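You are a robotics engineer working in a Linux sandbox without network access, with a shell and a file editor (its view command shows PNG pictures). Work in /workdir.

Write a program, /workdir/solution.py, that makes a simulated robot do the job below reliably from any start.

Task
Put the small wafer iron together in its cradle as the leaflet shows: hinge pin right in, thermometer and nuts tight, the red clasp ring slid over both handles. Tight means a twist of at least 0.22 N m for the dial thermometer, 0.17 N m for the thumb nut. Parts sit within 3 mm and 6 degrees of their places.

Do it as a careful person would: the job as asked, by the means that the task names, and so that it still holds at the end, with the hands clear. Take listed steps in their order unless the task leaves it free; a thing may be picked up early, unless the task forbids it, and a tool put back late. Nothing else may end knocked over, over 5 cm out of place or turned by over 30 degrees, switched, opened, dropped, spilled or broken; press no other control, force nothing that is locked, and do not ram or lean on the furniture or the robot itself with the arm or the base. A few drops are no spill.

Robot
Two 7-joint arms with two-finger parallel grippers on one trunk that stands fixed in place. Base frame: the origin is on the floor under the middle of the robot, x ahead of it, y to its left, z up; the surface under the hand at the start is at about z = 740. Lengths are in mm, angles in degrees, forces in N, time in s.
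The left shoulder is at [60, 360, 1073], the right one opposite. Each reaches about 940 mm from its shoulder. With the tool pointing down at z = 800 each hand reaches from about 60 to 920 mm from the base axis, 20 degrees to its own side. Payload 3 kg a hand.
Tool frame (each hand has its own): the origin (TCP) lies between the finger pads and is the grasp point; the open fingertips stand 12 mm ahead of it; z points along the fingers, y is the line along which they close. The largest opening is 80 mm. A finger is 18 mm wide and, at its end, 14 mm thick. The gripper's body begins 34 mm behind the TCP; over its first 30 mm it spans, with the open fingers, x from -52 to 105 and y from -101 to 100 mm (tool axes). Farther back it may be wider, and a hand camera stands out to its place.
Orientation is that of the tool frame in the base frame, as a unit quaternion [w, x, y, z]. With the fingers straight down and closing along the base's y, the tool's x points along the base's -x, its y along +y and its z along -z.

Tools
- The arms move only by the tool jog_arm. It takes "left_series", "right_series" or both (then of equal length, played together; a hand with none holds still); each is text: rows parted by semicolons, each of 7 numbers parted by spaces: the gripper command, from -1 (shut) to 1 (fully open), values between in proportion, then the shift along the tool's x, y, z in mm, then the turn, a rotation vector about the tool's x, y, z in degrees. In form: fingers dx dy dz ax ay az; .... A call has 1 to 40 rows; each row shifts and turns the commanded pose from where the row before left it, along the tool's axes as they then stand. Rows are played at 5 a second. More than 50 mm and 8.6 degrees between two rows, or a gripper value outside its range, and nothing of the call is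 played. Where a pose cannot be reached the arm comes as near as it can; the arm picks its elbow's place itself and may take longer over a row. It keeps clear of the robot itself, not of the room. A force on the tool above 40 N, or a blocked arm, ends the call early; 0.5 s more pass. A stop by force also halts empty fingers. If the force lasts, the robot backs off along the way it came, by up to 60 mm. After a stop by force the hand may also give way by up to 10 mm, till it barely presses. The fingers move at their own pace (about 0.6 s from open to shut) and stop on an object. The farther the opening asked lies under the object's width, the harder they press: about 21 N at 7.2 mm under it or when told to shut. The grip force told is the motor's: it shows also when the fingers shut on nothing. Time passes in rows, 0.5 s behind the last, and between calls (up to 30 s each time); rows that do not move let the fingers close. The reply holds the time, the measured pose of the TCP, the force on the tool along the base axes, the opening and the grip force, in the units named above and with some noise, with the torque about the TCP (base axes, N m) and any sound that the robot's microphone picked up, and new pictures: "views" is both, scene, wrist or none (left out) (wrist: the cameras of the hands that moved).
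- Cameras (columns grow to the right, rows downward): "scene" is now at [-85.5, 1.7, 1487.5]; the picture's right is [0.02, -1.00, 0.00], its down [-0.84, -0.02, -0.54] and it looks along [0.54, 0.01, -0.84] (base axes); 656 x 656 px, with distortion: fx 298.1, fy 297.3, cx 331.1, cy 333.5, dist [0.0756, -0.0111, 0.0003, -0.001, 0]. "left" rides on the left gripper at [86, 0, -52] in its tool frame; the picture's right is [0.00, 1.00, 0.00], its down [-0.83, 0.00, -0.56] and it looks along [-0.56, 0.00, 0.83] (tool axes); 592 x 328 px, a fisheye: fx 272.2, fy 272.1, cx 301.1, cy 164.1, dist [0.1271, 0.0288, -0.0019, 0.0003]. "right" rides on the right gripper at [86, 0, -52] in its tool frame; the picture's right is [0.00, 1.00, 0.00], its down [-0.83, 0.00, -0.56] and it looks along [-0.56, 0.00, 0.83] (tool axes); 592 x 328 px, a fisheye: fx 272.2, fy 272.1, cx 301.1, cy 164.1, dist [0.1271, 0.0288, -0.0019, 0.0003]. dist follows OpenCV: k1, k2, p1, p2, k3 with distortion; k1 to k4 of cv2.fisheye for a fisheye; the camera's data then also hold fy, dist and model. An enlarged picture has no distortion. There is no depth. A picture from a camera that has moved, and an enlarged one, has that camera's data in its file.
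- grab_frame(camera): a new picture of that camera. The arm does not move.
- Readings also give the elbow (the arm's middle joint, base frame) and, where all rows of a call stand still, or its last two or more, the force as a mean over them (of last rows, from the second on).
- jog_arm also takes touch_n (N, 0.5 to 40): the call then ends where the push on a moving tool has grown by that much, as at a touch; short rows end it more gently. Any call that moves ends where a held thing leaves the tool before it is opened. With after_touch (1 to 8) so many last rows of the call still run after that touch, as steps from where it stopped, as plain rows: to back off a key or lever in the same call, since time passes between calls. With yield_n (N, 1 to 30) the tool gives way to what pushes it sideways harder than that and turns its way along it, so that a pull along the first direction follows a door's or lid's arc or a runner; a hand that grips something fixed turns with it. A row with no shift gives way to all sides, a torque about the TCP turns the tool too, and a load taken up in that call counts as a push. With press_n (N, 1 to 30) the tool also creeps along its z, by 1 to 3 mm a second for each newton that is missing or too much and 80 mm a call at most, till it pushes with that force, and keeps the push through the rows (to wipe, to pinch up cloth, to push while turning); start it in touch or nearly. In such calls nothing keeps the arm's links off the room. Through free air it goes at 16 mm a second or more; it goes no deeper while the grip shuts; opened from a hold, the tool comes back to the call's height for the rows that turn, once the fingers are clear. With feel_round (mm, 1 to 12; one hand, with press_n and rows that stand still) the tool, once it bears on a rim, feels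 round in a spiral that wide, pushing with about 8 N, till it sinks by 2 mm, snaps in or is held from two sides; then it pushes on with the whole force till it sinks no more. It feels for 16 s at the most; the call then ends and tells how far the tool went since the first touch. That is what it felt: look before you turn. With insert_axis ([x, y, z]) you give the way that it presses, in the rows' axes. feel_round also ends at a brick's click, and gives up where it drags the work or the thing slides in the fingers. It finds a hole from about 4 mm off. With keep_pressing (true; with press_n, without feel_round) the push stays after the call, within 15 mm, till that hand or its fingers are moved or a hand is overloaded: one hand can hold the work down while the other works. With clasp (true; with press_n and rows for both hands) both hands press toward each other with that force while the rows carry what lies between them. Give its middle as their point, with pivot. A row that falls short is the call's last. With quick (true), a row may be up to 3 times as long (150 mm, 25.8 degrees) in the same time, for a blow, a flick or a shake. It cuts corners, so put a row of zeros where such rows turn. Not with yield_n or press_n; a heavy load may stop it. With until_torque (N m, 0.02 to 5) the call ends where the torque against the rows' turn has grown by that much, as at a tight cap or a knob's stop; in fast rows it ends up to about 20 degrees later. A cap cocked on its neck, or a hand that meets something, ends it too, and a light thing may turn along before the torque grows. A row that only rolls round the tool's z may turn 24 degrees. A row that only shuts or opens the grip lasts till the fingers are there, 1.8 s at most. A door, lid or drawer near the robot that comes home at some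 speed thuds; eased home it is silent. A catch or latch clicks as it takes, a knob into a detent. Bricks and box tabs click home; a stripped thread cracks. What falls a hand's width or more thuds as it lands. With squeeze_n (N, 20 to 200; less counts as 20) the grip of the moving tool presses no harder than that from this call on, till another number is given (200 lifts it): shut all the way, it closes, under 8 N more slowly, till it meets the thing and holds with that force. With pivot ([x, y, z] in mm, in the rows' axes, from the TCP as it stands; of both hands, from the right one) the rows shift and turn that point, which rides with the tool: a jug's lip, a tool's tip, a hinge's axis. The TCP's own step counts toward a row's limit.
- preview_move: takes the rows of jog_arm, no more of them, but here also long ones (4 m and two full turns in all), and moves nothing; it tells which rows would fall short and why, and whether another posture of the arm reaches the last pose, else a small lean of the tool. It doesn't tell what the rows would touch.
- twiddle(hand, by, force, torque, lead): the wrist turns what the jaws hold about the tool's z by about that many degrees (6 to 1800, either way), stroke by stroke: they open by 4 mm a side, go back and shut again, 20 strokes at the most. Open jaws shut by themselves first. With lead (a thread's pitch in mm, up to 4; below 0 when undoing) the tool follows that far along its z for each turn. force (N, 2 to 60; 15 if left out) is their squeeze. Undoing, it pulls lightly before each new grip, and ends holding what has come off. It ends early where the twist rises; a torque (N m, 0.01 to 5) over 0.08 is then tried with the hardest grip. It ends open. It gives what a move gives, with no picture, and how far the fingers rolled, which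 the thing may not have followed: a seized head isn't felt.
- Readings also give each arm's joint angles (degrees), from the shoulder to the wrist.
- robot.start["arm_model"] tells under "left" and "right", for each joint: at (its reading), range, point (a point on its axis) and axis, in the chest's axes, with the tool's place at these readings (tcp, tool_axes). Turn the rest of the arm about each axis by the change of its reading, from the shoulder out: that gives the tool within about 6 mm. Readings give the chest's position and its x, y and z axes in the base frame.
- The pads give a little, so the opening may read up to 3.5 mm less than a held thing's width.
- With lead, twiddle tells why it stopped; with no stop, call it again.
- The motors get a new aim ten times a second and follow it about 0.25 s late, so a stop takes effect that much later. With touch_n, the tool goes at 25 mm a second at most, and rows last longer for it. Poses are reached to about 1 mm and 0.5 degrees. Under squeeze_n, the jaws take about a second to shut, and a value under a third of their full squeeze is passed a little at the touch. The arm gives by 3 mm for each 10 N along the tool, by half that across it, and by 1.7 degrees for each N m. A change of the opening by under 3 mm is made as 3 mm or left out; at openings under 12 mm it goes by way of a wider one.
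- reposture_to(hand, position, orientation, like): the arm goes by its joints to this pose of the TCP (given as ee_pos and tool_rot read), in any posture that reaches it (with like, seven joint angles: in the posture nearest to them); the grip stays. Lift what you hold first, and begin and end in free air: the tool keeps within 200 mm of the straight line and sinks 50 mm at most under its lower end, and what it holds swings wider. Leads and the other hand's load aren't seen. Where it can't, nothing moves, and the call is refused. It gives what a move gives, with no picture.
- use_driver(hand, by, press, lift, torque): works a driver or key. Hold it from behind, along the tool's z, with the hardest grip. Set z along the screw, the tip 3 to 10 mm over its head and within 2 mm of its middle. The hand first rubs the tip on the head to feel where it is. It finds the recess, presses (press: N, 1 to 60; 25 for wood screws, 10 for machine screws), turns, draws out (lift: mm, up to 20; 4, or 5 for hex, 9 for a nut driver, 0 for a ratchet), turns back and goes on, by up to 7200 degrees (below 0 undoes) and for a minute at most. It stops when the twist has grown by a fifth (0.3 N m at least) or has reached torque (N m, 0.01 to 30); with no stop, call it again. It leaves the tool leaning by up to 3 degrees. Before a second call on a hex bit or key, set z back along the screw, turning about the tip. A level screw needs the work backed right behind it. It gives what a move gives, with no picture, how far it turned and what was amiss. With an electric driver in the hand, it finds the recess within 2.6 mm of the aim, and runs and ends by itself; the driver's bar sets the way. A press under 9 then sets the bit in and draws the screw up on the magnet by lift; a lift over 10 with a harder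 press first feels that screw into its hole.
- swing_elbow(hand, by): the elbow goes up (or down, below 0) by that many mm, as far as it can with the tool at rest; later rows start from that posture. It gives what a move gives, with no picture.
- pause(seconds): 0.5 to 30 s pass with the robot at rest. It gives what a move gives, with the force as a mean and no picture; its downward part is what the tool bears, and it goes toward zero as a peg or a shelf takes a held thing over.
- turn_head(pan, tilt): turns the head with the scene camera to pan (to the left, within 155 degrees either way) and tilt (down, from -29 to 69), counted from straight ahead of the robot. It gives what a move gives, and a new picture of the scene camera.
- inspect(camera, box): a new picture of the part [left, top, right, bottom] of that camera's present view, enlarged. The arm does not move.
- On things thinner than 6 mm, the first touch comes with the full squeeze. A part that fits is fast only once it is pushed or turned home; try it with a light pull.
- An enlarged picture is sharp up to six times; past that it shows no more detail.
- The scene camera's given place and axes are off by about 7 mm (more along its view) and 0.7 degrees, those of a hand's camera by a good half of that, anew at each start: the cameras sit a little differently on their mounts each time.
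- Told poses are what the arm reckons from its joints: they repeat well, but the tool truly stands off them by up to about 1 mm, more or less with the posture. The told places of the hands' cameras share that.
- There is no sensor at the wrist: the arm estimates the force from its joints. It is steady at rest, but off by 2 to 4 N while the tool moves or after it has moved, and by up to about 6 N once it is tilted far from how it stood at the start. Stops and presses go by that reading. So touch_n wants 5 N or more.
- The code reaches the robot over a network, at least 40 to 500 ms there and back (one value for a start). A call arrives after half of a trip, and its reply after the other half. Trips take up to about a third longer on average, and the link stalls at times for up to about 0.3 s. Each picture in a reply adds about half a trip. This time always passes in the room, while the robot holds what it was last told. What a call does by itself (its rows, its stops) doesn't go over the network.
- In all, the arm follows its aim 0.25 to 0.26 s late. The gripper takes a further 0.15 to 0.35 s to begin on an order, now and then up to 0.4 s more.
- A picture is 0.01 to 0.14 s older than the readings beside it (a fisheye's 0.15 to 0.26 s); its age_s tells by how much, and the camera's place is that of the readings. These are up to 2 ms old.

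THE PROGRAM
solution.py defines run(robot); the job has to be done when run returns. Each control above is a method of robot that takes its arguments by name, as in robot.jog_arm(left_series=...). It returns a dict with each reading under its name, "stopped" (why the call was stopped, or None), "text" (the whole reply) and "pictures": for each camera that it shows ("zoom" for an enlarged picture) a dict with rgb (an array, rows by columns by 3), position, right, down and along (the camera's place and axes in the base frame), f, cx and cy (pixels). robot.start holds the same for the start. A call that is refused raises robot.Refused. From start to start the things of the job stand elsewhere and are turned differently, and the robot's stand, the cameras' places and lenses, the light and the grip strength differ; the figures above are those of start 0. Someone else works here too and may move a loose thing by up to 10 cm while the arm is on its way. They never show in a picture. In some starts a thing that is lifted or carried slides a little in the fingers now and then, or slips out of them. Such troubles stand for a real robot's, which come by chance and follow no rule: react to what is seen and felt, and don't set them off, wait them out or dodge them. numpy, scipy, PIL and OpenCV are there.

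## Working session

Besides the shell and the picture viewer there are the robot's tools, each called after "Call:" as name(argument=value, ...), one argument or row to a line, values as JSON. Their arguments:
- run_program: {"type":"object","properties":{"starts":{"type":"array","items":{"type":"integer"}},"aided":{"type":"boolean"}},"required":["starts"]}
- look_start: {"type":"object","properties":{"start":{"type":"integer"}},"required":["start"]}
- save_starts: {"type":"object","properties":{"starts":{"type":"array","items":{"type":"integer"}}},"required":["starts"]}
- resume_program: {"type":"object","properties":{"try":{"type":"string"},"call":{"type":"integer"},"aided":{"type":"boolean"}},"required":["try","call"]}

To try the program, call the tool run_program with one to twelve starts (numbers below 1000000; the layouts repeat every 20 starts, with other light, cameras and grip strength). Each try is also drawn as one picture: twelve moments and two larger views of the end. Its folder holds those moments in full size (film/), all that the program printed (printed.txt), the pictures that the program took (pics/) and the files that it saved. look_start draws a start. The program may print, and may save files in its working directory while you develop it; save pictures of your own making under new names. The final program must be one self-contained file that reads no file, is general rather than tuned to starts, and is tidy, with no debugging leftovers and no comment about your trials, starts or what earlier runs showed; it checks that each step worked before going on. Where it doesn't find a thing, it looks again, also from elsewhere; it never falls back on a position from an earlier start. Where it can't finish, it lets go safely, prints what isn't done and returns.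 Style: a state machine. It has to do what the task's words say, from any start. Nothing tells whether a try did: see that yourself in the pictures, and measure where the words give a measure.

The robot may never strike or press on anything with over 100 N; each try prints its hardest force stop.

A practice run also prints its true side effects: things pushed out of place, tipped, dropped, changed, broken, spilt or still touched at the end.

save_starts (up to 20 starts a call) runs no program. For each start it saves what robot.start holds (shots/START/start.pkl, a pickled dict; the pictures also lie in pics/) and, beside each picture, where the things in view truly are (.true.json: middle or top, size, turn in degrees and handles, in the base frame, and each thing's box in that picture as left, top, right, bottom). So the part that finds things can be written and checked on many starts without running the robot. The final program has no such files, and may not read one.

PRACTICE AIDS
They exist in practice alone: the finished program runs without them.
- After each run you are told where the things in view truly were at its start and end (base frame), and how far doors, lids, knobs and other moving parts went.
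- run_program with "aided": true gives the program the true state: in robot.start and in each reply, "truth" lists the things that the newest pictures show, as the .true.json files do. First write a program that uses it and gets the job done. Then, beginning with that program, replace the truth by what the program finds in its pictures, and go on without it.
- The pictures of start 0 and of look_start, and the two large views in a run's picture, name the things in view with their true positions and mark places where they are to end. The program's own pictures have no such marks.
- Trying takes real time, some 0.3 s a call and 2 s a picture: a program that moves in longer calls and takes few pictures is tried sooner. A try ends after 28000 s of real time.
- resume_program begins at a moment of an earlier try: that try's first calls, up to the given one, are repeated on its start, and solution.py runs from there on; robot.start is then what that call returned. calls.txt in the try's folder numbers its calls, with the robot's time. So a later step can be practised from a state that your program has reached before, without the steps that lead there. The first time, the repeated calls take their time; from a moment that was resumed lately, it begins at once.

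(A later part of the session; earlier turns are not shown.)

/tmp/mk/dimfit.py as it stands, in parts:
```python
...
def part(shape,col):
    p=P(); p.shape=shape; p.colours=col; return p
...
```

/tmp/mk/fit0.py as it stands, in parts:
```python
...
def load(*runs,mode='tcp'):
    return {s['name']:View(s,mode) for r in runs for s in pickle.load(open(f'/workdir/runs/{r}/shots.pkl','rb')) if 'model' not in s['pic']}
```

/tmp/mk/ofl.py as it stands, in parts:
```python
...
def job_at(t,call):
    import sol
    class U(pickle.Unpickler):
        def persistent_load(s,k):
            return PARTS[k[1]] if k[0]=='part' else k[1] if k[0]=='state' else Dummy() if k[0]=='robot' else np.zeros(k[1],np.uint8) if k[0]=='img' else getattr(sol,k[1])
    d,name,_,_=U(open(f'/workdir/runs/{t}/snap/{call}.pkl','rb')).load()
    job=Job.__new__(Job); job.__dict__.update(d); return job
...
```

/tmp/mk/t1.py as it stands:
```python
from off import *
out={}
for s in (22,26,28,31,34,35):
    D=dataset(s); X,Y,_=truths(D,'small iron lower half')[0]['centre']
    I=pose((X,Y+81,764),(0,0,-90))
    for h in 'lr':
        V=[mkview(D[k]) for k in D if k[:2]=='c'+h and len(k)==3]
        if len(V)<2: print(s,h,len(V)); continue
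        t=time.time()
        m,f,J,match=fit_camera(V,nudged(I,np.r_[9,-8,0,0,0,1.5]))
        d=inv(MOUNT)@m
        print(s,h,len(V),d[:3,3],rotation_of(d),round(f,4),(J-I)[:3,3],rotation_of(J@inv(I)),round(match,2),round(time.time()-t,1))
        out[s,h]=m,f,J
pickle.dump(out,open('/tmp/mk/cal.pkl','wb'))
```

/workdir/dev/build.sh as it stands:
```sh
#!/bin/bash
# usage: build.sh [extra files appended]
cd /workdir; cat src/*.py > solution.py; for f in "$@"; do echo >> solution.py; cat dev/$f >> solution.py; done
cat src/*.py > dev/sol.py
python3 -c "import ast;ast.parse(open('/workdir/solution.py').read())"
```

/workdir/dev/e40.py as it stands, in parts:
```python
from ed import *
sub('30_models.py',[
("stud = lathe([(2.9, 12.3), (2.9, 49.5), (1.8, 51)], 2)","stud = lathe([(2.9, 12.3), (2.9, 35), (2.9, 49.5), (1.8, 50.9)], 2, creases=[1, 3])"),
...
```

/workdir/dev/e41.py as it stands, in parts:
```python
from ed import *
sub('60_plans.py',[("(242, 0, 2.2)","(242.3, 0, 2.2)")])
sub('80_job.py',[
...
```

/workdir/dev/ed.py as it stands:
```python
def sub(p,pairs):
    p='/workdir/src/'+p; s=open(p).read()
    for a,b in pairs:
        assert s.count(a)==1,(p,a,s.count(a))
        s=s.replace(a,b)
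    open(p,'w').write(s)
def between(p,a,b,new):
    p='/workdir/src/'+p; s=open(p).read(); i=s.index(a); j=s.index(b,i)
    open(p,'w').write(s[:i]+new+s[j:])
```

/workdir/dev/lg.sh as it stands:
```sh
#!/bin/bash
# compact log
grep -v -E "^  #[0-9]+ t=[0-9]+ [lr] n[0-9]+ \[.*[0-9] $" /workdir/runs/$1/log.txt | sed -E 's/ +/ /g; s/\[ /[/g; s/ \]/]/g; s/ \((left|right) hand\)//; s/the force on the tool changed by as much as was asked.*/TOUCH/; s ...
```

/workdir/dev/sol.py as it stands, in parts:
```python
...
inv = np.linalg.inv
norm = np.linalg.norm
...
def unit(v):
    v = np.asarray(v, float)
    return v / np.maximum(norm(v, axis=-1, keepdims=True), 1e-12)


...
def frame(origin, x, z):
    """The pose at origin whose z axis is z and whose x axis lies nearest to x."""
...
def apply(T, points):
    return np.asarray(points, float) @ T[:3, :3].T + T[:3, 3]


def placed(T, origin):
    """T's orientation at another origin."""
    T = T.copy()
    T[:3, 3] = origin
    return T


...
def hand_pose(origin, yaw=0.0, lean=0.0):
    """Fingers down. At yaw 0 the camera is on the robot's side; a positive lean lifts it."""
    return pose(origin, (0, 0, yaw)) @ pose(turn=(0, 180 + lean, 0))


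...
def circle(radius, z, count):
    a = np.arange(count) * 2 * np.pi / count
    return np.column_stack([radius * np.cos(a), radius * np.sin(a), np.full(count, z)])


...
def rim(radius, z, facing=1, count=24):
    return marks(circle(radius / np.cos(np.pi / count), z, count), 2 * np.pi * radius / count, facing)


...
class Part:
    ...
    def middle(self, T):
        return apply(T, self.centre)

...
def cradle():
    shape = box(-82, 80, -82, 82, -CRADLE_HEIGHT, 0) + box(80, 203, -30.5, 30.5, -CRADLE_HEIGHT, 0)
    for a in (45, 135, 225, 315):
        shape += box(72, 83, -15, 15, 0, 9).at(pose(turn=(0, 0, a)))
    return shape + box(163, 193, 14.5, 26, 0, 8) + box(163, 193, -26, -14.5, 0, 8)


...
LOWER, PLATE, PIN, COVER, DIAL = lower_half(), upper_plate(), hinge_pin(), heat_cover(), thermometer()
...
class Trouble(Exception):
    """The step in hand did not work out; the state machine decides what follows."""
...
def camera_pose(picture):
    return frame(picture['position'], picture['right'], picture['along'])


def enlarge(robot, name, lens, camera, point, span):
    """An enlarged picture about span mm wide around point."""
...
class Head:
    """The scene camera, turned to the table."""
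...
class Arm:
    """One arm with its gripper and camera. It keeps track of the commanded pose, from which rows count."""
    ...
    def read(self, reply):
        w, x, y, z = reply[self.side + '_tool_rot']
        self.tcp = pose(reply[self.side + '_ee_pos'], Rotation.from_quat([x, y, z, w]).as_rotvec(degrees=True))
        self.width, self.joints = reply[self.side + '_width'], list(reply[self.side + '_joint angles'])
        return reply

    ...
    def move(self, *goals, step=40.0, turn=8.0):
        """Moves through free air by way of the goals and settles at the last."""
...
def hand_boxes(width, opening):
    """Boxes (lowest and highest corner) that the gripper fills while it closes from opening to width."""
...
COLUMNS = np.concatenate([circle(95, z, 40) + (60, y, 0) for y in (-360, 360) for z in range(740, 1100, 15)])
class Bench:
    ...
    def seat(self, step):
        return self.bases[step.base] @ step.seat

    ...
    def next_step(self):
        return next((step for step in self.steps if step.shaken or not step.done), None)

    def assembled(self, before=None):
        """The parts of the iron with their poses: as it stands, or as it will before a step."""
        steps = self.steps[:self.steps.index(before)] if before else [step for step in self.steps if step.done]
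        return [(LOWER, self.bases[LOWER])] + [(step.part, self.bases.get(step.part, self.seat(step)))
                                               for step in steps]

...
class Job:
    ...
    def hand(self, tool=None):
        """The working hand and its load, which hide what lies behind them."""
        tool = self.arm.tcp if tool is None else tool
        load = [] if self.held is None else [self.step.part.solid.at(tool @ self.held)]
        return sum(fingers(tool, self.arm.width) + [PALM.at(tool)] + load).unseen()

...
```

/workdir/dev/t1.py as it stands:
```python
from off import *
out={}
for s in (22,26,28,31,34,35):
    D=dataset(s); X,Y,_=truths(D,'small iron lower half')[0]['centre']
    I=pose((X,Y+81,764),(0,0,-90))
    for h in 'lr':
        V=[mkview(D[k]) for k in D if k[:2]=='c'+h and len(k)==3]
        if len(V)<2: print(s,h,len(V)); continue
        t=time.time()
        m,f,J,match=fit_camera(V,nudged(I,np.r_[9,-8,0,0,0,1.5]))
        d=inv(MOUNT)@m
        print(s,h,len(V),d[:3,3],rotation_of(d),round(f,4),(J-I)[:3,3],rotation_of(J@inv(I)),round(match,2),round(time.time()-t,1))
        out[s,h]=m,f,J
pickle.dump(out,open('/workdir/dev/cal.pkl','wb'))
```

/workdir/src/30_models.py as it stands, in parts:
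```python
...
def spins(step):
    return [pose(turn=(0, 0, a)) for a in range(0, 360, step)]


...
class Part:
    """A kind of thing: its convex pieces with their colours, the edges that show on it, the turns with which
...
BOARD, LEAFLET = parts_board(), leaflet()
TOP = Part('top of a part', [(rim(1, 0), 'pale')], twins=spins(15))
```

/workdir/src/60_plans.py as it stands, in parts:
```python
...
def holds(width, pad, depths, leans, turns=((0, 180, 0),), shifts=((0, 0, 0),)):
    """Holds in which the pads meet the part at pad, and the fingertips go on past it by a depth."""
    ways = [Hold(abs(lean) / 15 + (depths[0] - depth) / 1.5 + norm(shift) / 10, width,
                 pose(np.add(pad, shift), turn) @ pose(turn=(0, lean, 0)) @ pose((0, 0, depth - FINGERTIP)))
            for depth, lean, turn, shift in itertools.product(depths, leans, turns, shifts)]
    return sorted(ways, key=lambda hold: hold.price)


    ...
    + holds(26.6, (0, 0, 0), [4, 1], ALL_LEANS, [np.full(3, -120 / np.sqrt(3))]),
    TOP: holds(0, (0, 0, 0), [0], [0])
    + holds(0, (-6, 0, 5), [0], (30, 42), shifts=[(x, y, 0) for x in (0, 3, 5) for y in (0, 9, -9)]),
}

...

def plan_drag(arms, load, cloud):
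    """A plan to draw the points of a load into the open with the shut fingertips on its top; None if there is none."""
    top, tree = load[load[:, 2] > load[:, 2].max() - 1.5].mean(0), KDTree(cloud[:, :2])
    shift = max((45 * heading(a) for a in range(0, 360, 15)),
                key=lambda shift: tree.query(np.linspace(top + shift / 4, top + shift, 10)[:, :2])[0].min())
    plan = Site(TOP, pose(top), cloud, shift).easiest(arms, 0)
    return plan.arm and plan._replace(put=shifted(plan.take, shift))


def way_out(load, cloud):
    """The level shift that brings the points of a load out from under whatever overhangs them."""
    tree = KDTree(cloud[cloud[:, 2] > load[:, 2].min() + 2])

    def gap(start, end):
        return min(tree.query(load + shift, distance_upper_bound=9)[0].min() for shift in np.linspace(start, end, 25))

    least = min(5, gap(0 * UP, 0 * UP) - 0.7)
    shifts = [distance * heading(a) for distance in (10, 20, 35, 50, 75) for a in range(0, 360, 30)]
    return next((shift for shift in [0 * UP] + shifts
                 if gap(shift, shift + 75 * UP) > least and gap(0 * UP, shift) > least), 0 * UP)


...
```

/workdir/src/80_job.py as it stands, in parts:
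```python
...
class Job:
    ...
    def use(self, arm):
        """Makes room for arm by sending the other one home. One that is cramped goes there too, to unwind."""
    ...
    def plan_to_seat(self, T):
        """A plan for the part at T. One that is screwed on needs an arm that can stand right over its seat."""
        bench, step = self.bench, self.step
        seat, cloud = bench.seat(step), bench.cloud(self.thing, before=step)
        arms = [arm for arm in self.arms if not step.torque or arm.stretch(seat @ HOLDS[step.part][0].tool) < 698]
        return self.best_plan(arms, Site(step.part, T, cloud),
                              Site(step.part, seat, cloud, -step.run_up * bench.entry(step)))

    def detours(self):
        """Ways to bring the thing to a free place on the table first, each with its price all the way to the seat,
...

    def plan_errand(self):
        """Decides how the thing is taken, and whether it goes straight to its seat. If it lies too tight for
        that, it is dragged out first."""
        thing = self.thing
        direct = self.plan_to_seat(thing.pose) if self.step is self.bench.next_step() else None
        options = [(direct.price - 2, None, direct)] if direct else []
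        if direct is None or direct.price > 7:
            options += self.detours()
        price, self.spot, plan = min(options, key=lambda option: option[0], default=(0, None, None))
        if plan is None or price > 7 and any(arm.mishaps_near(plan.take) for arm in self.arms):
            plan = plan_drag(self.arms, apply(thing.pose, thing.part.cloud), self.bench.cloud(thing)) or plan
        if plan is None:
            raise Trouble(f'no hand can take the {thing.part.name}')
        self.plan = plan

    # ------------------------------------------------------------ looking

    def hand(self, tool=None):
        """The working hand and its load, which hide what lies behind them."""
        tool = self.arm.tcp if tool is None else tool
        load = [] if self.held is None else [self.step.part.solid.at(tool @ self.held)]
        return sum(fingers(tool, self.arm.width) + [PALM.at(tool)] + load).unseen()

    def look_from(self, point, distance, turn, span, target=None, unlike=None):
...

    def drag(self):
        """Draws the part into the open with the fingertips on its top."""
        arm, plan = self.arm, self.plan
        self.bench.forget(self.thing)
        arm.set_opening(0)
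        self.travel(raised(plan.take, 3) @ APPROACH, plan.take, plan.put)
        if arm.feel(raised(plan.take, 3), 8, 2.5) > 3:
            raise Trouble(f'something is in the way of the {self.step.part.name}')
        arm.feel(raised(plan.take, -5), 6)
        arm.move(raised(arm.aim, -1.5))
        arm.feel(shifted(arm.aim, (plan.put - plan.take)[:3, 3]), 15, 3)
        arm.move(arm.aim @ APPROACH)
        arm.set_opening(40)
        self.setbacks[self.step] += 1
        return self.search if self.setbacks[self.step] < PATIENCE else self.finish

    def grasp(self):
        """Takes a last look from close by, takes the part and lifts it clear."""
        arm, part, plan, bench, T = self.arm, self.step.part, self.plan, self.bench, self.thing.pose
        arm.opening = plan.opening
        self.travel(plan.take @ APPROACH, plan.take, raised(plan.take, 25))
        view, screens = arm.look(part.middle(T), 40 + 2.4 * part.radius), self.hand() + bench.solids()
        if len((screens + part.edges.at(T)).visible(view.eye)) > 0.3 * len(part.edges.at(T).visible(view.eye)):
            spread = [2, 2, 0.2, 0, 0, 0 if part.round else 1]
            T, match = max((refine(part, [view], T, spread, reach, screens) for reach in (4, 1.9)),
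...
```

View /tmp/m.png

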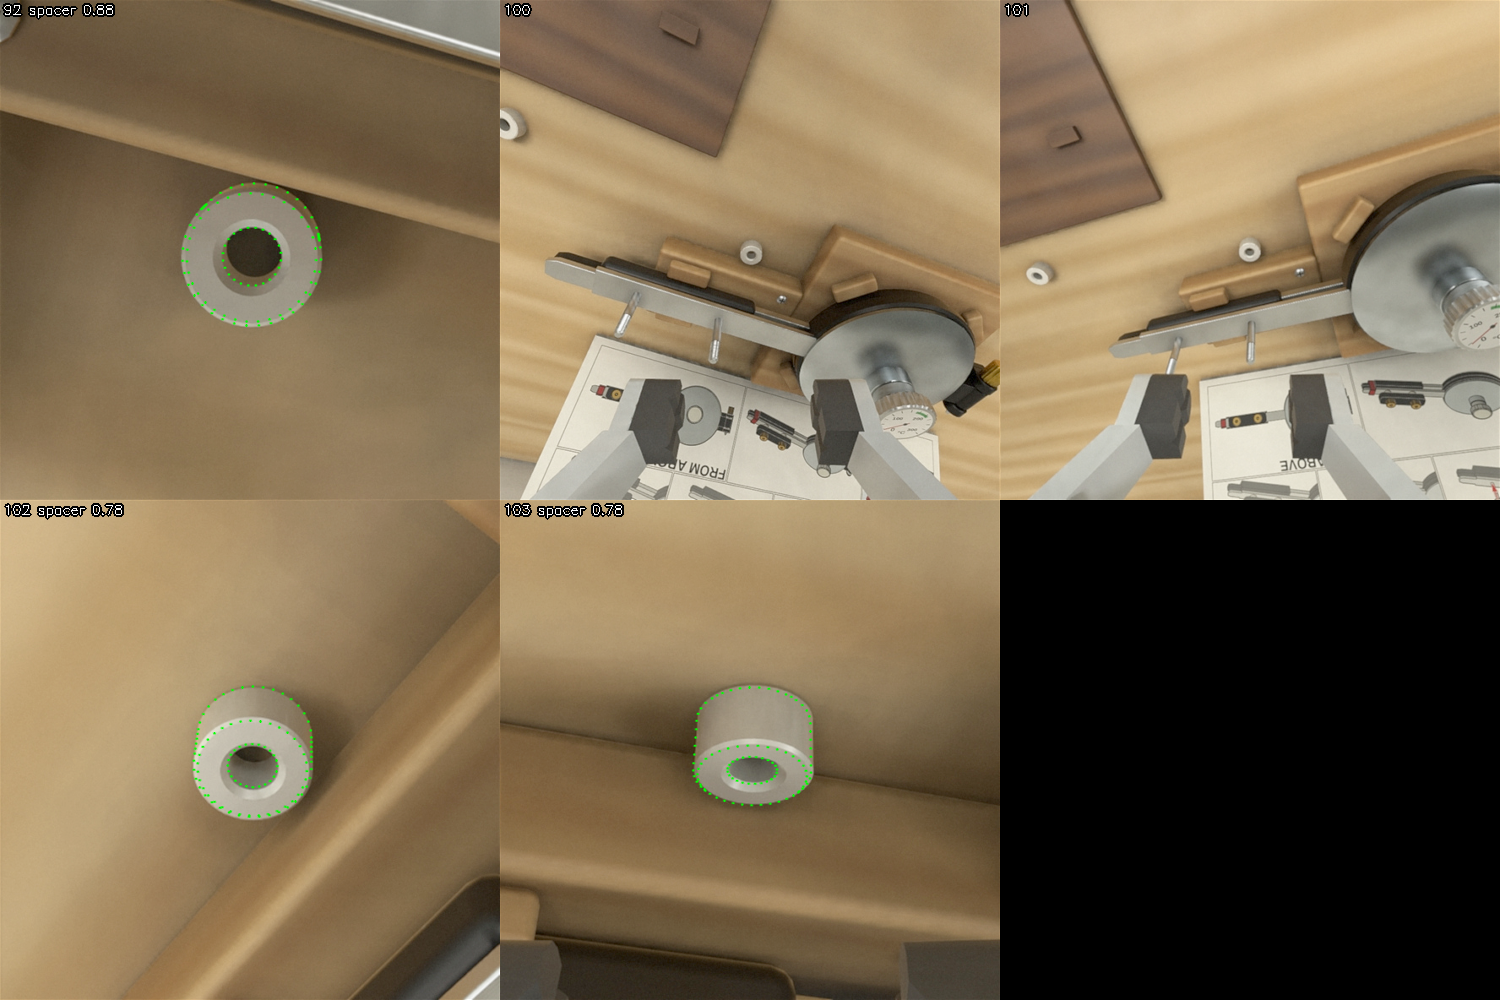

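```bash
cd /workdir/dev; cat > /tmp/e.py <<'EOF'
from ed import *
sub('30_models.py',[("TOP = Part('top of a part', [(rim(1, 0), 'pale')], twins=spins(15))\n","")])
sub('60_plans.py',[("""    TOP: holds(0, (0, 0, 0), [0], [0])
    + holds(0, (-6, 0, 5), [0], (30, 42), shifts=[(x, y, 0) for x in (0, 3, 5) for y in (0, 9, -9)]),
""","")])
s=open('../src/60_plans.py').read()
a=s.index('def plan_drag'); b=s.index('def way_out')
open('../src/60_plans.py','w').write(s[:a]+s[b:])
s=open('../src/80_job.py').read()
a=s.index('    def drag(self)'); b=s.index('    def grasp(self)')
open('../src/80_job.py','w').write(s[:a]+s[b:])
EOF
PYTHONPATH=. python3 /tmp/e.py; diff <(sed -n '/def plan_errand/,/looking/p' src_v4/80_job.py) <(sed -n '/def plan_errand/,/looking/p' ../src/80_job.py);  diff <(sed -n '/def measure/,/def grasp/p' src_v4/80_job.py) <(sed -n '/def measure/,/def grasp/p' ../src/80_job.py); tail -c 300 ../src/30_models.py
```

```text
2,3c2,5
<         """Decides how the thing is taken, and whether it goes straight to its seat."""
<         direct = self.plan_to_seat(self.thing.pose) if self.step is self.bench.next_step() else None
---
>         """Decides how the thing is taken, and whether it goes straight to its seat. If it lies too tight for
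>         that, it is dragged out first."""
>         thing = self.thing
>         direct = self.plan_to_seat(thing.pose) if self.step is self.bench.next_step() else None
7,9c9,14
<         if not options:
<             raise Trouble(f'no hand can take the {self.step.part.name}')
<         _, self.spot, self.plan = min(options, key=lambda option: option[0])
---
>         price, self.spot, plan = min(options, key=lambda option: option[0], default=(0, None, None))
>         if plan is None or price > 7 and any(arm.mishaps_near(plan.take) for arm in self.arms):
>             plan = plan_drag(self.arms, apply(thing.pose, thing.part.cloud), self.bench.cloud(thing)) or plan
>         if plan is None:
>             raise Trouble(f'no hand can take the {thing.part.name}')
>         self.plan = plan
20c20
<         same_arm = self.plan.arm is self.arm
---
>         state = self.measure if self.plan.arm is not self.arm else self.grasp if self.plan.opening else self.drag
22c22
<         return self.grasp if same_arm else self.measure
---
>         return state
 [(box(0, 2, -210, 210, 0, 297, 8).at(slope), 'pale')], hull=[face, stand])


LOWER, PLATE, PIN, COVER, DIAL = lower_half(), upper_plate(), hinge_pin(), heat_cover(), thermometer()
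SPACER, GRIP, NUT, RING = spacer(), handle_grip(), thumb_nut(), clasp_ring()
BOARD, LEAFLET = parts_board(), leaflet()
```

```bash
cd /workdir; dev/lg.sh 039_start208 160 | grep -v '^ plan\|^ fit\|^ stock' | sed -n '/call 375/,$p' | head -60
```

```text
== choose spacer (call 375)
== measure spacer (call 375)
 best spacer [90, 91] [499.4 40. 744.6] z [-0.01 0.01 1.] 0.82 of [0.82 0.82 0.82] 
== grasp spacer (call 384)
 #389 t=896 l n13 {'touch_n': 8} [488.5 36.6 764.4] err [-3.61 -1.06 5.85] [-0.4 -0.1 -0.2] F [-0.5 -2.5 1.8] J [12 35 26 127 -94 35 -47] w 31.1 0.0 stopped in 
!! trouble something is in the way of the spacer
== recover spacer (call 389)
== search spacer (call 393)
== choose spacer (call 396)
== measure spacer (call 396)
 best spacer [95, 96] [499.5 39.9 744.4] z [-0.01 0.01 1.] 0.81 of [0.8 0.8 0.8] 
== measure spacer (call 407)
 best spacer [98, 99] [499.7 41.2 745.2] z [-0.01 0.01 1.] 0.84 of [0.84 0.84 0.84] 
== grasp spacer (call 418)
 #423 t=983 r n13 {'touch_n': 8} [489.1 37.7 765.4] err [-3.36 -1.1 6.65] [-0. -0. -0.3] F [-0.6 0.3 1.5] J [-102 -44 145 130 -19 -13 -119] w 30.9 0.0 stopped i
!! trouble something is in the way of the spacer
== recover spacer (call 423)
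== search spacer (call 427)
== choose spacer (call 430)
== measure spacer (call 432)
 best spacer [103, 104] [499.2 39.9 744.4] z [-0.01 -0. 1.] 0.82 of [0.82 0.82 0.81] 
== grasp spacer (call 441)
 #446 t=1046 l n13 {'touch_n': 8} [488.2 37. 763.2] err [-3.49 -0.79 4.65] [-0.2 0.2 -0.3] F [-2.2 -0.8 2.8] J [50 32 -13 127 -80 17 -49] w 31.1 0.0 stopped in 
!! trouble something is in the way of the spacer
== recover spacer (call 446)
== search spacer (call 450)
== choose spacer (call 453)
== measure spacer (call 453)
 best spacer [108, 109] [499.2 40. 744.4] z [-0.01 0.01 1.] 0.83 of [0.83 0.83 0.83] 
== measure spacer (call 466)
 #478 t=1137 reposture_to {'hand': 'right', 'position': [300.0, -700.0, 1050.0], 'orientation': [6.123233995736766e-17, 0.0, 1.0, 0.0], 'like': [11.2, 3.6, 5.1,
 best spacer [111, 112] [499.8 41.3 744.9] z [-0.01 0.01 1.] 0.82 of [0.82 0.81 0.81] 
== grasp spacer (call 479)
 #486 t=1155 r n13 {'touch_n': 8} [488.8 38.2 761.9] err [-3.4 -0.21 3.35] [-0.2 -0.3 -0.1] F [-0.3 0.8 2.3] J [47 38 -9 117 -100 8 -56] w 30.9 0.1 stopped in r
!! trouble something is in the way of the spacer
== recover spacer (call 486)
== search spacer (call 490)
== choose spacer (call 493)
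== measure spacer (call 495)
 best spacer [116, 117] [499.4 40.2 743.9] z [-0.01 -0. 1.] 0.81 of [0.8 0.8 0.8] 
== grasp spacer (call 504)
 #509 t=1220 l n13 {'touch_n': 8} [487.9 36.5 764.7] err [-3.73 -1.76 6.16] [-0.1 0.1 -0.1] F [-1.6 -2.5 0.3] J [84 42 -44 135 -28 -1 -85] w 31.1 0.1 stopped in
!! trouble something is in the way of the spacer
== recover spacer (call 509)
== search spacer (call 513)
== choose spacer (call 516)
== measure spacer (call 516)
 #528 t=1274 reposture_to {'hand': 'left', 'position': [300.0, 700.0, 1050.0], 'orientation': [6.123233995736766e-17, 0.0, 1.0, 0.0], 'like': [8.5, -6.4, 6.7, 1
 best spacer [121, 122] [499.3 40.1 743.9] z [-0.02 -0.01 1.] 0.77 of [0.77 0.76 0.76] 
== measure spacer (call 529)
 best spacer [124, 125] [499.4 40.8 745.5] z [-0. -0. 1.] 0.87 of [0.86 0.86 0.86] 
== grasp spacer (call 538)
 #543 t=1314 r n13 {'touch_n': 8} [489.2 38.8 762.8] err [-3.41 0.36 3.75] [0. -0. -0.4] F [-4. 0.9 3.1] J [43 37 -4 117 -100 10 -57] w 30.9 0.2 stopped in row 
!! trouble something is in the way of the spacer
== recover spacer (call 543)
== search spacer (call 547)
== choose spacer (call 550)
== measure spacer (call 554)
 best spacer [129, 130] [499.3 40.1 744.4] z [-0.02 0. 1.] 0.81 of [0.81 0.81 0.8] 
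== grasp spacer (call 563)
```

```bash
cd /workdir/dev; cat > /tmp/e.py <<'EOF'
from ed import *
between('80_job.py',"    def plan_errand(self):","    # ------------------------------------------------------------ looking",'''    def plan_errand(self):
        """Decides how the thing is taken, and whether it goes straight to its seat."""
        direct = self.plan_to_seat(self.thing.pose) if self.step is self.bench.next_step() else None
        options = [(direct.price - 2, None, direct)] if direct else []
        if direct is None or direct.price > 7:
            options += self.detours()
        if not options:
            raise Trouble(f'no hand can take the {self.step.part.name}')
        _, self.spot, self.plan = min(options, key=lambda option: option[0])

''')
sub('80_job.py',[("        state = self.measure if self.plan.arm is not self.arm else self.grasp if self.plan.opening else self.drag\n        self.use(self.plan.arm)\n        return state\n","        same_arm = self.plan.arm is self.arm\n        self.use(self.plan.arm)\n        return self.grasp if same_arm else self.measure\n")])
EOF
PYTHONPATH=. python3 /tmp/e.py; sed -n '/def plan_errand/,/def hand/p' ../src/80_job.py; cd ..; dev/build.sh; cat dev/s1.py | head -60; ls runs/039_start208/snap | tr '\n' ' '; sed -n 1,200p src/10_geometry.py | grep -n "def hand_pose" -A22
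```

```text
    def plan_errand(self):
        """Decides how the thing is taken, and whether it goes straight to its seat."""
        direct = self.plan_to_seat(self.thing.pose) if self.step is self.bench.next_step() else None
        options = [(direct.price - 2, None, direct)] if direct else []
        if direct is None or direct.price > 7:
            options += self.detours()
        if not options:
            raise Trouble(f'no hand can take the {self.step.part.name}')
        _, self.spot, self.plan = min(options, key=lambda option: option[0])

    # ------------------------------------------------------------ looking

    def hand(self, tool=None):
from ofl import *
import re,glob,json
def crop(t,n,name,half=16,size=200,tag=''):
    v=view(t,n); T=fitpose(t,n,name); P=PARTS[name]; m=P.middle(T); c=v.project(m); s=v.scale_at(m)*half
    z=size/(2*s); M=np.array([[z,0,size/2-z*c[0]],[0,z,size/2-z*c[1]]])
    im=cv2.warpAffine(v.rgb[...,::-1],M,(size,size),flags=cv2.INTER_AREA if z<1 else cv2.INTER_CUBIC)
    cv2.putText(im,f'{t[-3:]}/{n} {tag}',(2,12),0,0.4,(255,255,255),1); return im
def grid(ims,cols,path='/tmp/m.png'):
    ims=ims+[np.zeros_like(ims[0])]*(-len(ims)%cols)
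    cv2.imwrite(path,np.vstack([np.hstack(ims[i:i+cols]) for i in range(0,len(ims),cols)]))
if __name__=='__main__':
    ims=[]
    for t in ('039_start200','039_start201','039_start204','039_start205','039_start207','039_start208'):
        dropped=False
        L=open(f'/workdir/runs/{t}/log.txt').read().split('\n')
        k=0
        for l in L:
            if l.startswith('DROP spacer'): dropped=True
            m=re.search(r'best spacer \[(\d+), (\d+)\]',l)
            if m and (dropped or k==0):
                ims.append(crop(t,int(m[1]),'spacer',14,260,'D' if dropped else '')); dropped=False; k+=1
    grid(ims,6)
107.pkl 114.pkl 117.pkl 121.pkl 130.pkl 132.pkl 137.pkl 146.pkl 153.pkl 164.pkl 167.pkl 168.pkl 177.pkl 184.pkl 187.pkl 191.pkl 194.pkl 203.pkl 210.pkl 217.pkl 221.pkl 222.pkl 235.pkl 242.pkl 245.pkl 249.pkl 252.pkl 261.pkl 268.pkl 276.pkl 279.pkl 280.pkl 289.pkl 296.pkl 299.pkl 303.pkl 306.pkl 315.pkl 322.pkl 330.pkl 331.pkl 335.pkl 336.pkl 339.pkl 345.pkl 348.pkl 349.pkl 358.pkl 365.pkl 368.pkl 372.pkl 375.pkl 384.pkl 389.pkl 393.pkl 396.pkl 40.pkl 407.pkl 418.pkl 423.pkl 427.pkl 43.pkl 430.pkl 432.pkl 441.pkl 446.pkl 450.pkl 453.pkl 466.pkl 479.pkl 486.pkl 490.pkl 493.pkl 495.pkl 5.pkl 504.pkl 509.pkl 513.pkl 516.pkl 52.pkl 529.pkl 538.pkl 543.pkl 547.pkl 550.pkl 554.pkl 563.pkl 568.pkl 572.pkl 575.pkl 588.pkl 59.pkl 597.pkl 602.pkl 64.pkl 75.pkl 86.pkl 93.pkl 98.pkl 97:def hand_pose(origin, yaw=0.0, lean=0.0):
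98-    """Fingers down. At yaw 0 the camera is on the robot's side; a positive lean lifts it."""
99-    return pose(origin, (0, 0, yaw)) @ pose(turn=(0, 180 + lean, 0))
100-
101-
102-def yaw_of(T):
103-    """A tool's orientation is a yaw and a swing, the tilt that follows it."""
104-    return np.degrees(np.arctan2(-T[1, 0] - T[0, 1], T[1, 1] - T[0, 0]))
105-
106-
107-def swing_of(T):
108-    return rotation_of(inv(hand_pose((0, 0, 0), yaw_of(T))) @ T)
```

```bash
cd /workdir/dev; cat ofl.py | head -50; cat > /tmp/t.py <<'EOF'
from ofl import *
job=job_at('039_start208',384)
job=job[0] if isinstance(job,tuple) else job
b=job.bench
if not hasattr(b,'fixed'): b.fixed=np.concatenate([COLUMNS,apply(b.centred[LOWER],cradle().points)])
take=job.plan.take
print(np.round(take,2))
T=placed(take,(488.5,36.6,764.4))
for name,(part,P) in [(p.name,(p,P)) for p,P in b.assembled()]+[('cradle',(None,None))]:
    c=apply(P,part.cloud) if part else b.fixed
    q=apply(inv(T),c)
    bx=hand_boxes(16.8,30.8)
    for i,B in enumerate(bx):
        o=np.maximum(np.maximum(B[0]-q,q-B[1]),0); d=norm(o,axis=1); k=d.argmin()
        if d[k]<12: print(name,i,round(d[k],1),np.round(q[k],1),np.round(c[k],1))
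print(np.round(apply(inv(b.bases[LOWER]),job.thing.part.middle(job.thing.pose)),1))
print(np.round(apply(inv(T),job.thing.part.middle(job.thing.pose)),1))
EOF
PYTHONPATH=. python3 /tmp/t.py
```

```text
# offline helpers on logged runs
import sys,pickle,cv2,numpy as np,time
sys.path.insert(0,'/workdir/dev')
from sol import *
import vw
np.set_printoptions(precision=2,suppress=True,linewidth=200)
PARTS={p.name:p for p in (LOWER,PLATE,PIN,COVER,DIAL,SPACER,GRIP,NUT,RING,BOARD,LEAFLET)}
def pp(T): return f'{T[:3,3].round(1)} r{rotation_of(T).round(1)}'
_c={}
def view(t,n):
    if t not in _c: _c[t]=vw.load(t)
    v=_c[t][0][n]
    w=View(dict(rgb=cv2.imdecode(v['png'],1)[...,::-1].copy(),f=v['f'],cx=v['cx'],cy=v['cy']),v['camera'],v['wood'],v['tool'],v['focus']); w.n=n; w.raw=v
    return w
def fitpose(t,n,name):
    view(t,n); return [f[4] for f in _c[t][1] if f[0]==n and f[1]==name][-1]
class Dummy: n=0
def job_at(t,call):
    import sol
    class U(pickle.Unpickler):
        def persistent_load(s,k):
            return PARTS[k[1]] if k[0]=='part' else k[1] if k[0]=='state' else Dummy() if k[0]=='robot' else np.zeros(k[1],np.uint8) if k[0]=='img' else getattr(sol,k[1])
    d,name,_,_=U(open(f'/workdir/runs/{t}/snap/{call}.pkl','rb')).load()
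    job=Job.__new__(Job); job.__dict__.update(d); return job
def show(v,items,size=520,crop=1.0,raw=False):
    fits=[(v.n,f'{part.name}{i}',m,v.outline((scr.unseen() if scr else 0)+part.edges.at(T),inv(v.camera))[1],None) for i,(part,T,m,scr) in enumerate(items)]
    return vw.tile(v.raw,fits,size,raw,crop)Traceback (most recent call last):
  File "/tmp/t.py", line 1, in <module>
    from ofl import *
  File "/workdir/dev/ofl.py", line 2, in <module>
    import sys,pickle,cv2,numpy as np,time
ModuleNotFoundError: No module named 'cv2'
```

```bash
cd /workdir/dev; echo $PYTHONPATH; cp /tmp/t.py t1.py; python3 t1.py
```

```text
[[  0.84   0.26   0.48 491.81]
 [  0.22  -0.97   0.13  37.96]
 [  0.5    0.    -0.87 758.51]
 [  0.     0.     0.     1.  ]]
lower half 0 6.7 [16.1 30.9  8.8] [514.2  11.5 764.8]
upper plate 4 10.9 [ 44.4  77.  -26.6] [532.7 -31.3 809.7]
upper plate 5 9.8 [ 68.7  19.  -32.2] [535.3  29.5 826.6]
cradle 0 4.6 [14.1 29.4  7.7] [511.6  12.4 764.8]
[134.  -45.4 -19.8]
[ 0.1 -0.4 22.5]
```

```bash
cd /workdir/dev; cat > k1.py <<'EOF'
import pickle
def run(robot):
    arm=Arm(robot,'right'); head=Head(robot)
    eye=np.array(head.lens['position'])
    out=[]
    for P,yaw,lean in (((470,-60,1120),90,0),((470,-60,1120),0,0),((480,-60,1150),0,-70),((470,-60,1180),90,0)):
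        T=hand_pose(P,yaw,lean)
        if P[2]==1180:
            d=unit(np.array(P)-eye); y=-d; x=unit(np.cross(y,(0,0,-1.))); T=frame(P,x,np.cross(x,y))
            if T[2,2]>0: T=frame(P,-x,np.cross(-x,y))
        try: arm.move(T)
        except Exception as e: print(e)
        pic=enlarge(robot,'scene',head.lens,camera_pose(head.lens),apply(arm.tcp,(25,0,-45)),260)
        out.append((arm.tcp,{k:pic[k] for k in ('rgb','position','right','down','along','f','cx','cy')}))
    pickle.dump(out,open('hand.pkl','wb'))
EOF
cd ..; dev/build.sh k1.py
```

```text
(no output)
```

Call:
run_program(
  starts=[0],
)

```text
start 0: the program ran to its end; ended at 18 s after 9 calls; force stops 0; side effects: none; picture: runs/043_start0/film.png
truly, at the start (base frame, mm): upper baking plate middle [404.0, 263.0, 766.0], turned 86.0 degrees; hinge pin middle [424.0, -180.0, 756.0], turned -90.0 degrees; heat cover middle [663.0, 318.0, 751.0], turned -4.0 degrees; handle grip middle [588.0, -388.0, 747.0], turned 124.0 degrees; clasp ring middle [447.0, -456.0, 754.0], turned 148.0 degrees; heat spacer middle [364.0, -48.0, 745.0], turned -113.0 degrees; heat spacer middle [477.0, -66.0, 745.0], turned -14.0 degrees; dial thermometer middle [643.0, -254.0, 752.0], turned 140.0 degrees; thumb nut middle [457.0, -250.0, 754.0], turned -90.0 degrees; thumb nut middle [413.0, -399.0, 746.0], turned 157.0 degrees; iron parts board middle [427.0, -245.0, 746.0], turned -90.0 degrees; small iron lower half middle [592.0, -5.0, 779.0], turned -90.0 degrees; leaflet middle [823.0, -14.0, 873.0], turned -95.0 degrees; pan support middle [582.0, 577.0, 775.0], turned -90.0 degrees; pan support middle [622.0, 577.0, 775.0], turned -90.0 degrees; pan support middle [542.0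, 577.0, 775.0], turned -90.0 degrees
truly, at the end (base frame, mm): upper baking plate middle [404.0, 263.0, 766.0], turned 86.0 degrees; hinge pin middle [424.0, -180.0, 756.0], turned -90.0 degrees; heat cover middle [663.0, 318.0, 751.0], turned -4.0 degrees; handle grip middle [588.0, -388.0, 747.0], turned 124.0 degrees; clasp ring middle [447.0, -456.0, 754.0], turned 148.0 degrees; heat spacer middle [364.0, -48.0, 745.0], turned -113.0 degrees; heat spacer middle [477.0, -66.0, 745.0], turned -14.0 degrees; dial thermometer middle [643.0, -254.0, 752.0], turned 140.0 degrees; thumb nut middle [457.0, -250.0, 754.0], turned -90.0 degrees; thumb nut middle [413.0, -399.0, 746.0], turned 157.0 degrees; small iron lower half middle [592.0, -5.0, 779.0], turned -90.0 degrees; leaflet middle [823.0, -14.0, 873.0], turned -95.0 degrees; pan support middle [582.0, 577.0, 775.0], turned -90.0 degrees; pan support middle [622.0, 577.0, 775.0], turned -90.0 degrees; pan support middle [542.0, 577.0, 775.0], turned -90.0 degrees; pan support middle [662.0, 577.0, 775.0], turned -90.0 degrees
```

```bash
cd /workdir/dev; cat > t1.py <<'EOF'
from ofl import *
out=pickle.load(open('../runs/043_start0/hand.pkl','rb'))
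ims=[]
for T,p in out:
    C=camera_pose(p); im=np.ascontiguousarray(p['rgb'][...,::-1])
    def pr(q):
        c=apply(inv(C)@T,np.array(q,float)); return (c[...,:2]/c[...,2:]*p['f']+[p['cx'],p['cy']])
    for (lo,hi) in hand_boxes(0,80)[4:6]:
        cs=np.array(list(itertools.product(*zip(lo,hi))))
        for i in range(8):
            for j in range(i):
                if (cs[i]!=cs[j]).sum()==1: cv2.line(im,tuple(pr(cs[i]).astype(int)),tuple(pr(cs[j]).astype(int)),(0,255,0),1,cv2.LINE_AA)
    cv2.circle(im,tuple(pr((0,0,0)).astype(int)),3,(0,0,255),-1); cv2.circle(im,tuple(pr((86,0,-52)).astype(int)),3,(255,0,255),-1)
    print(im.shape); ims.append(cv2.resize(im,(700,700)))
cv2.imwrite('/tmp/m.png',np.vstack([np.hstack(ims[:2]),np.hstack(ims[2:])]))
EOF
python3 t1.py
```

```text
(656, 656, 3)
(656, 656, 3)
(656, 656, 3)
(656, 656, 3)
```

View /tmp/m.png

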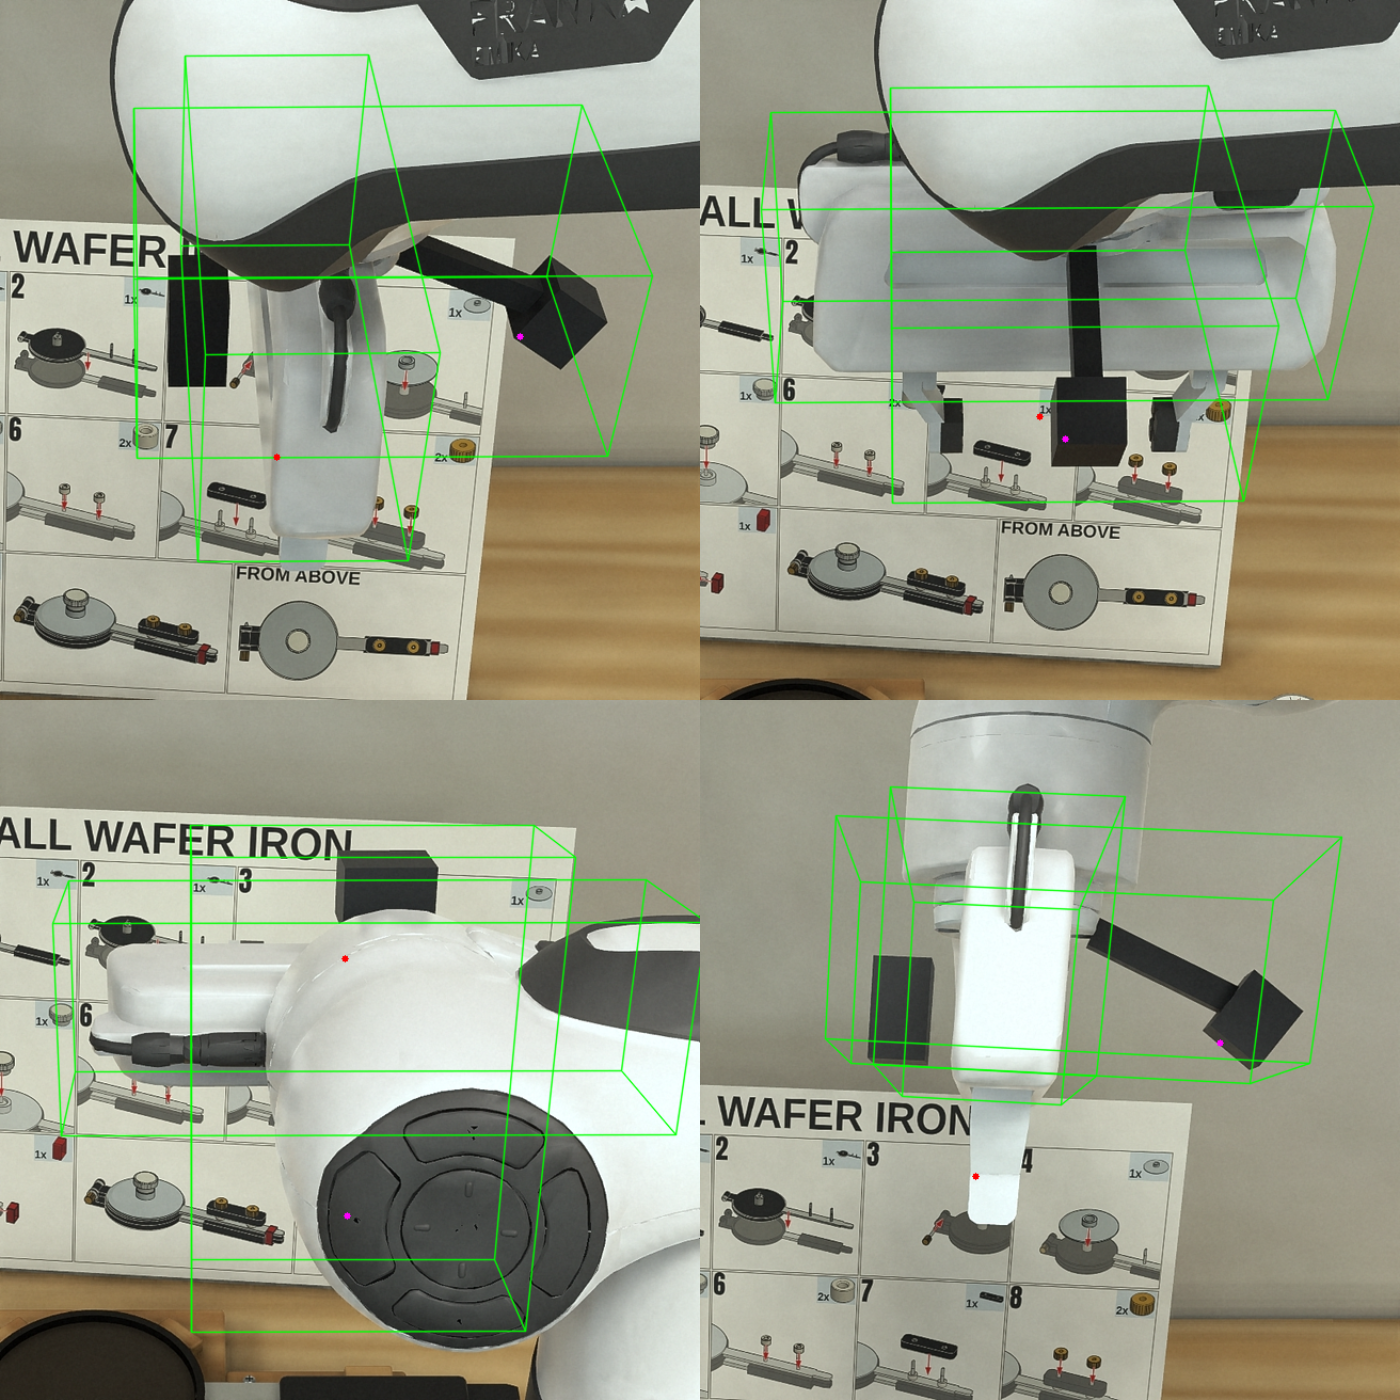

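```bash
cd /workdir; cat src/20_shapes.py
```

```text
# ---------------------------------------------------------------- shapes

class Shape:
    """Points along a thing's edges, each with its tangent and the normals of the two faces that
    meet there, and the convex solids (as half spaces) that the thing is made of."""

    def __init__(self, points, tangents, faces, creases, solids=()):
        self.points, self.tangents, self.faces, self.creases = points, tangents, faces, creases
        self.solids = list(solids)

    def __add__(self, other):
        return Shape(np.concatenate([self.points, other.points]),
                     np.concatenate([self.tangents, other.tangents]),
                     np.concatenate([self.faces, other.faces]),
                     np.concatenate([self.creases, other.creases]), self.solids + other.solids)

    def at(self, T):
        R, shift = T[:3, :3], T[:3, 3]
        return Shape(apply(T, self.points), self.tangents @ R.T, self.faces @ R.T, self.creases,
                     [(n @ R.T, d + n @ R.T @ shift) for n, d in self.solids])

    def __radd__(self, zero):
        return self

    def around(self, point, distance):
        """The same solids with only those edges that lie within distance of point."""
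        kept = norm(self.points - point, axis=1) < distance
        return Shape(self.points[kept], self.tangents[kept], self.faces[kept], self.creases[kept], self.solids)

    def unseen(self):
        """The same solids, which hide what is behind them, with no edges of their own."""
        return self.around(0, 0)

    def bare(self):
        """The same edges with no solids, so that those inside holes show."""
        return Shape(self.points, self.tangents, self.faces, self.creases)

    def hides(self, points, eye):
        hidden = np.zeros(len(points), bool)
        for normals, offsets in self.solids:
            outside = points @ normals.T - offsets + 0.15
            rate = (eye - points) @ normals.T
            crossing = -outside / np.where(abs(rate) < 1e-9, 1e-9, rate)
            hidden |= (np.where(rate <= -1e-9, crossing, 0).max(1, initial=0)
                       < np.where(rate > -1e-9, crossing, 1).min(1, initial=1))
        return hidden

    def visible(self, eye, creases=True):
        """Indices of the edge points that show from eye as an outline or, if asked for, a crease."""
        facing = np.einsum('nkj,nj->nk', self.faces, eye - self.points) > 0
        index = np.flatnonzero((facing[:, 0] != facing[:, 1]) | (facing.all(1) & self.creases & creases))
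        return index[~self.hides(self.points[index], eye)]


def loft(rings, pitch, creases=()):
    """A convex solid through level rings of corners, sampled about every pitch mm."""
    V = np.array(rings, float)
    W = np.roll(V, -1, 1)
    side = unit(np.cross(W[:-1] - V[:-1] + W[1:] - V[1:], V[1:] - V[:-1]))
    cap = np.broadcast_to(UP, V[:1].shape)
    layers = np.concatenate([-cap, side, cap])
    edges = []
    for k, i in np.ndindex(V.shape[:2]):
        edges.append((V[k, i], W[k, i], layers[k, i], layers[k + 1, i], k in creases))
        if k + 1 < len(V):
            edges.append((V[k, i], V[k + 1, i], side[k, i - 1], side[k, i], False))
    samples = []
    for a, b, first, second, crease in edges:
        count = max(1, round(norm(b - a) / pitch))
        samples += [(a + (b - a) * (j + 0.5) / count, unit(b - a), (first, second), crease)
                    for j in range(count)]
    normals = np.concatenate([side.reshape(-1, 3), [-UP, UP]])
    offsets = np.r_[(side * V[:-1]).sum(2).ravel(), -V[0, 0, 2], V[-1, 0, 2]]
    return Shape(*map(np.array, zip(*samples)), [(normals, offsets)])


def circle(radius, z, count):
    a = np.arange(count) * 2 * np.pi / count
    return np.column_stack([radius * np.cos(a), radius * np.sin(a), np.full(count, z)])


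def lathe(profile, pitch, creases=()):
    """A turned solid from (radius, z) pairs."""
    count = int(np.clip(2 * np.pi * max(r for r, _ in profile) / pitch, 16, 96))
    swell = 1 / np.cos(np.pi / count)
    return loft([circle(r * swell, z, count) for r, z in profile], pitch, creases)


def prism(outline, z0, z1, pitch, creases=()):
    return loft([[(x, y, z) for x, y in outline] for z in (z0, z1)], pitch, creases)


def box(x0, x1, y0, y1, z0, z1, pitch=3.0, creases=()):
    return prism([(x0, y0), (x1, y0), (x1, y1), (x0, y1)], z0, z1, pitch, creases)


def rounded(x0, x1, half, r):
    corners = [(x1 - r, r - half), (x1 - r, half - r), (x0 + r, half - r), (x0 + r, r - half)]
    return [corner + r * heading(90 * (k - 1) + a)[:2]
            for k, corner in enumerate(corners) for a in (0, 30, 60, 90)]


def marks(corners, pitch, facing=1):
    """A closed line that shows on a level face, such as the mouth of a hole."""
    corners = np.array(corners, float)
    samples = [(a + (b - a) * (j + 0.5) / count, unit(b - a))
               for a, b in zip(corners, np.roll(corners, -1, 0))
               for count in [round(norm(b - a) / pitch)] for j in range(count)]
    return Shape(*map(np.array, zip(*samples)), np.tile(facing * UP, (len(samples), 2, 1)),
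                 np.ones(len(samples), bool))


def rim(radius, z, facing=1, count=24):
    return marks(circle(radius / np.cos(np.pi / count), z, count), 2 * np.pi * radius / count, facing)
```

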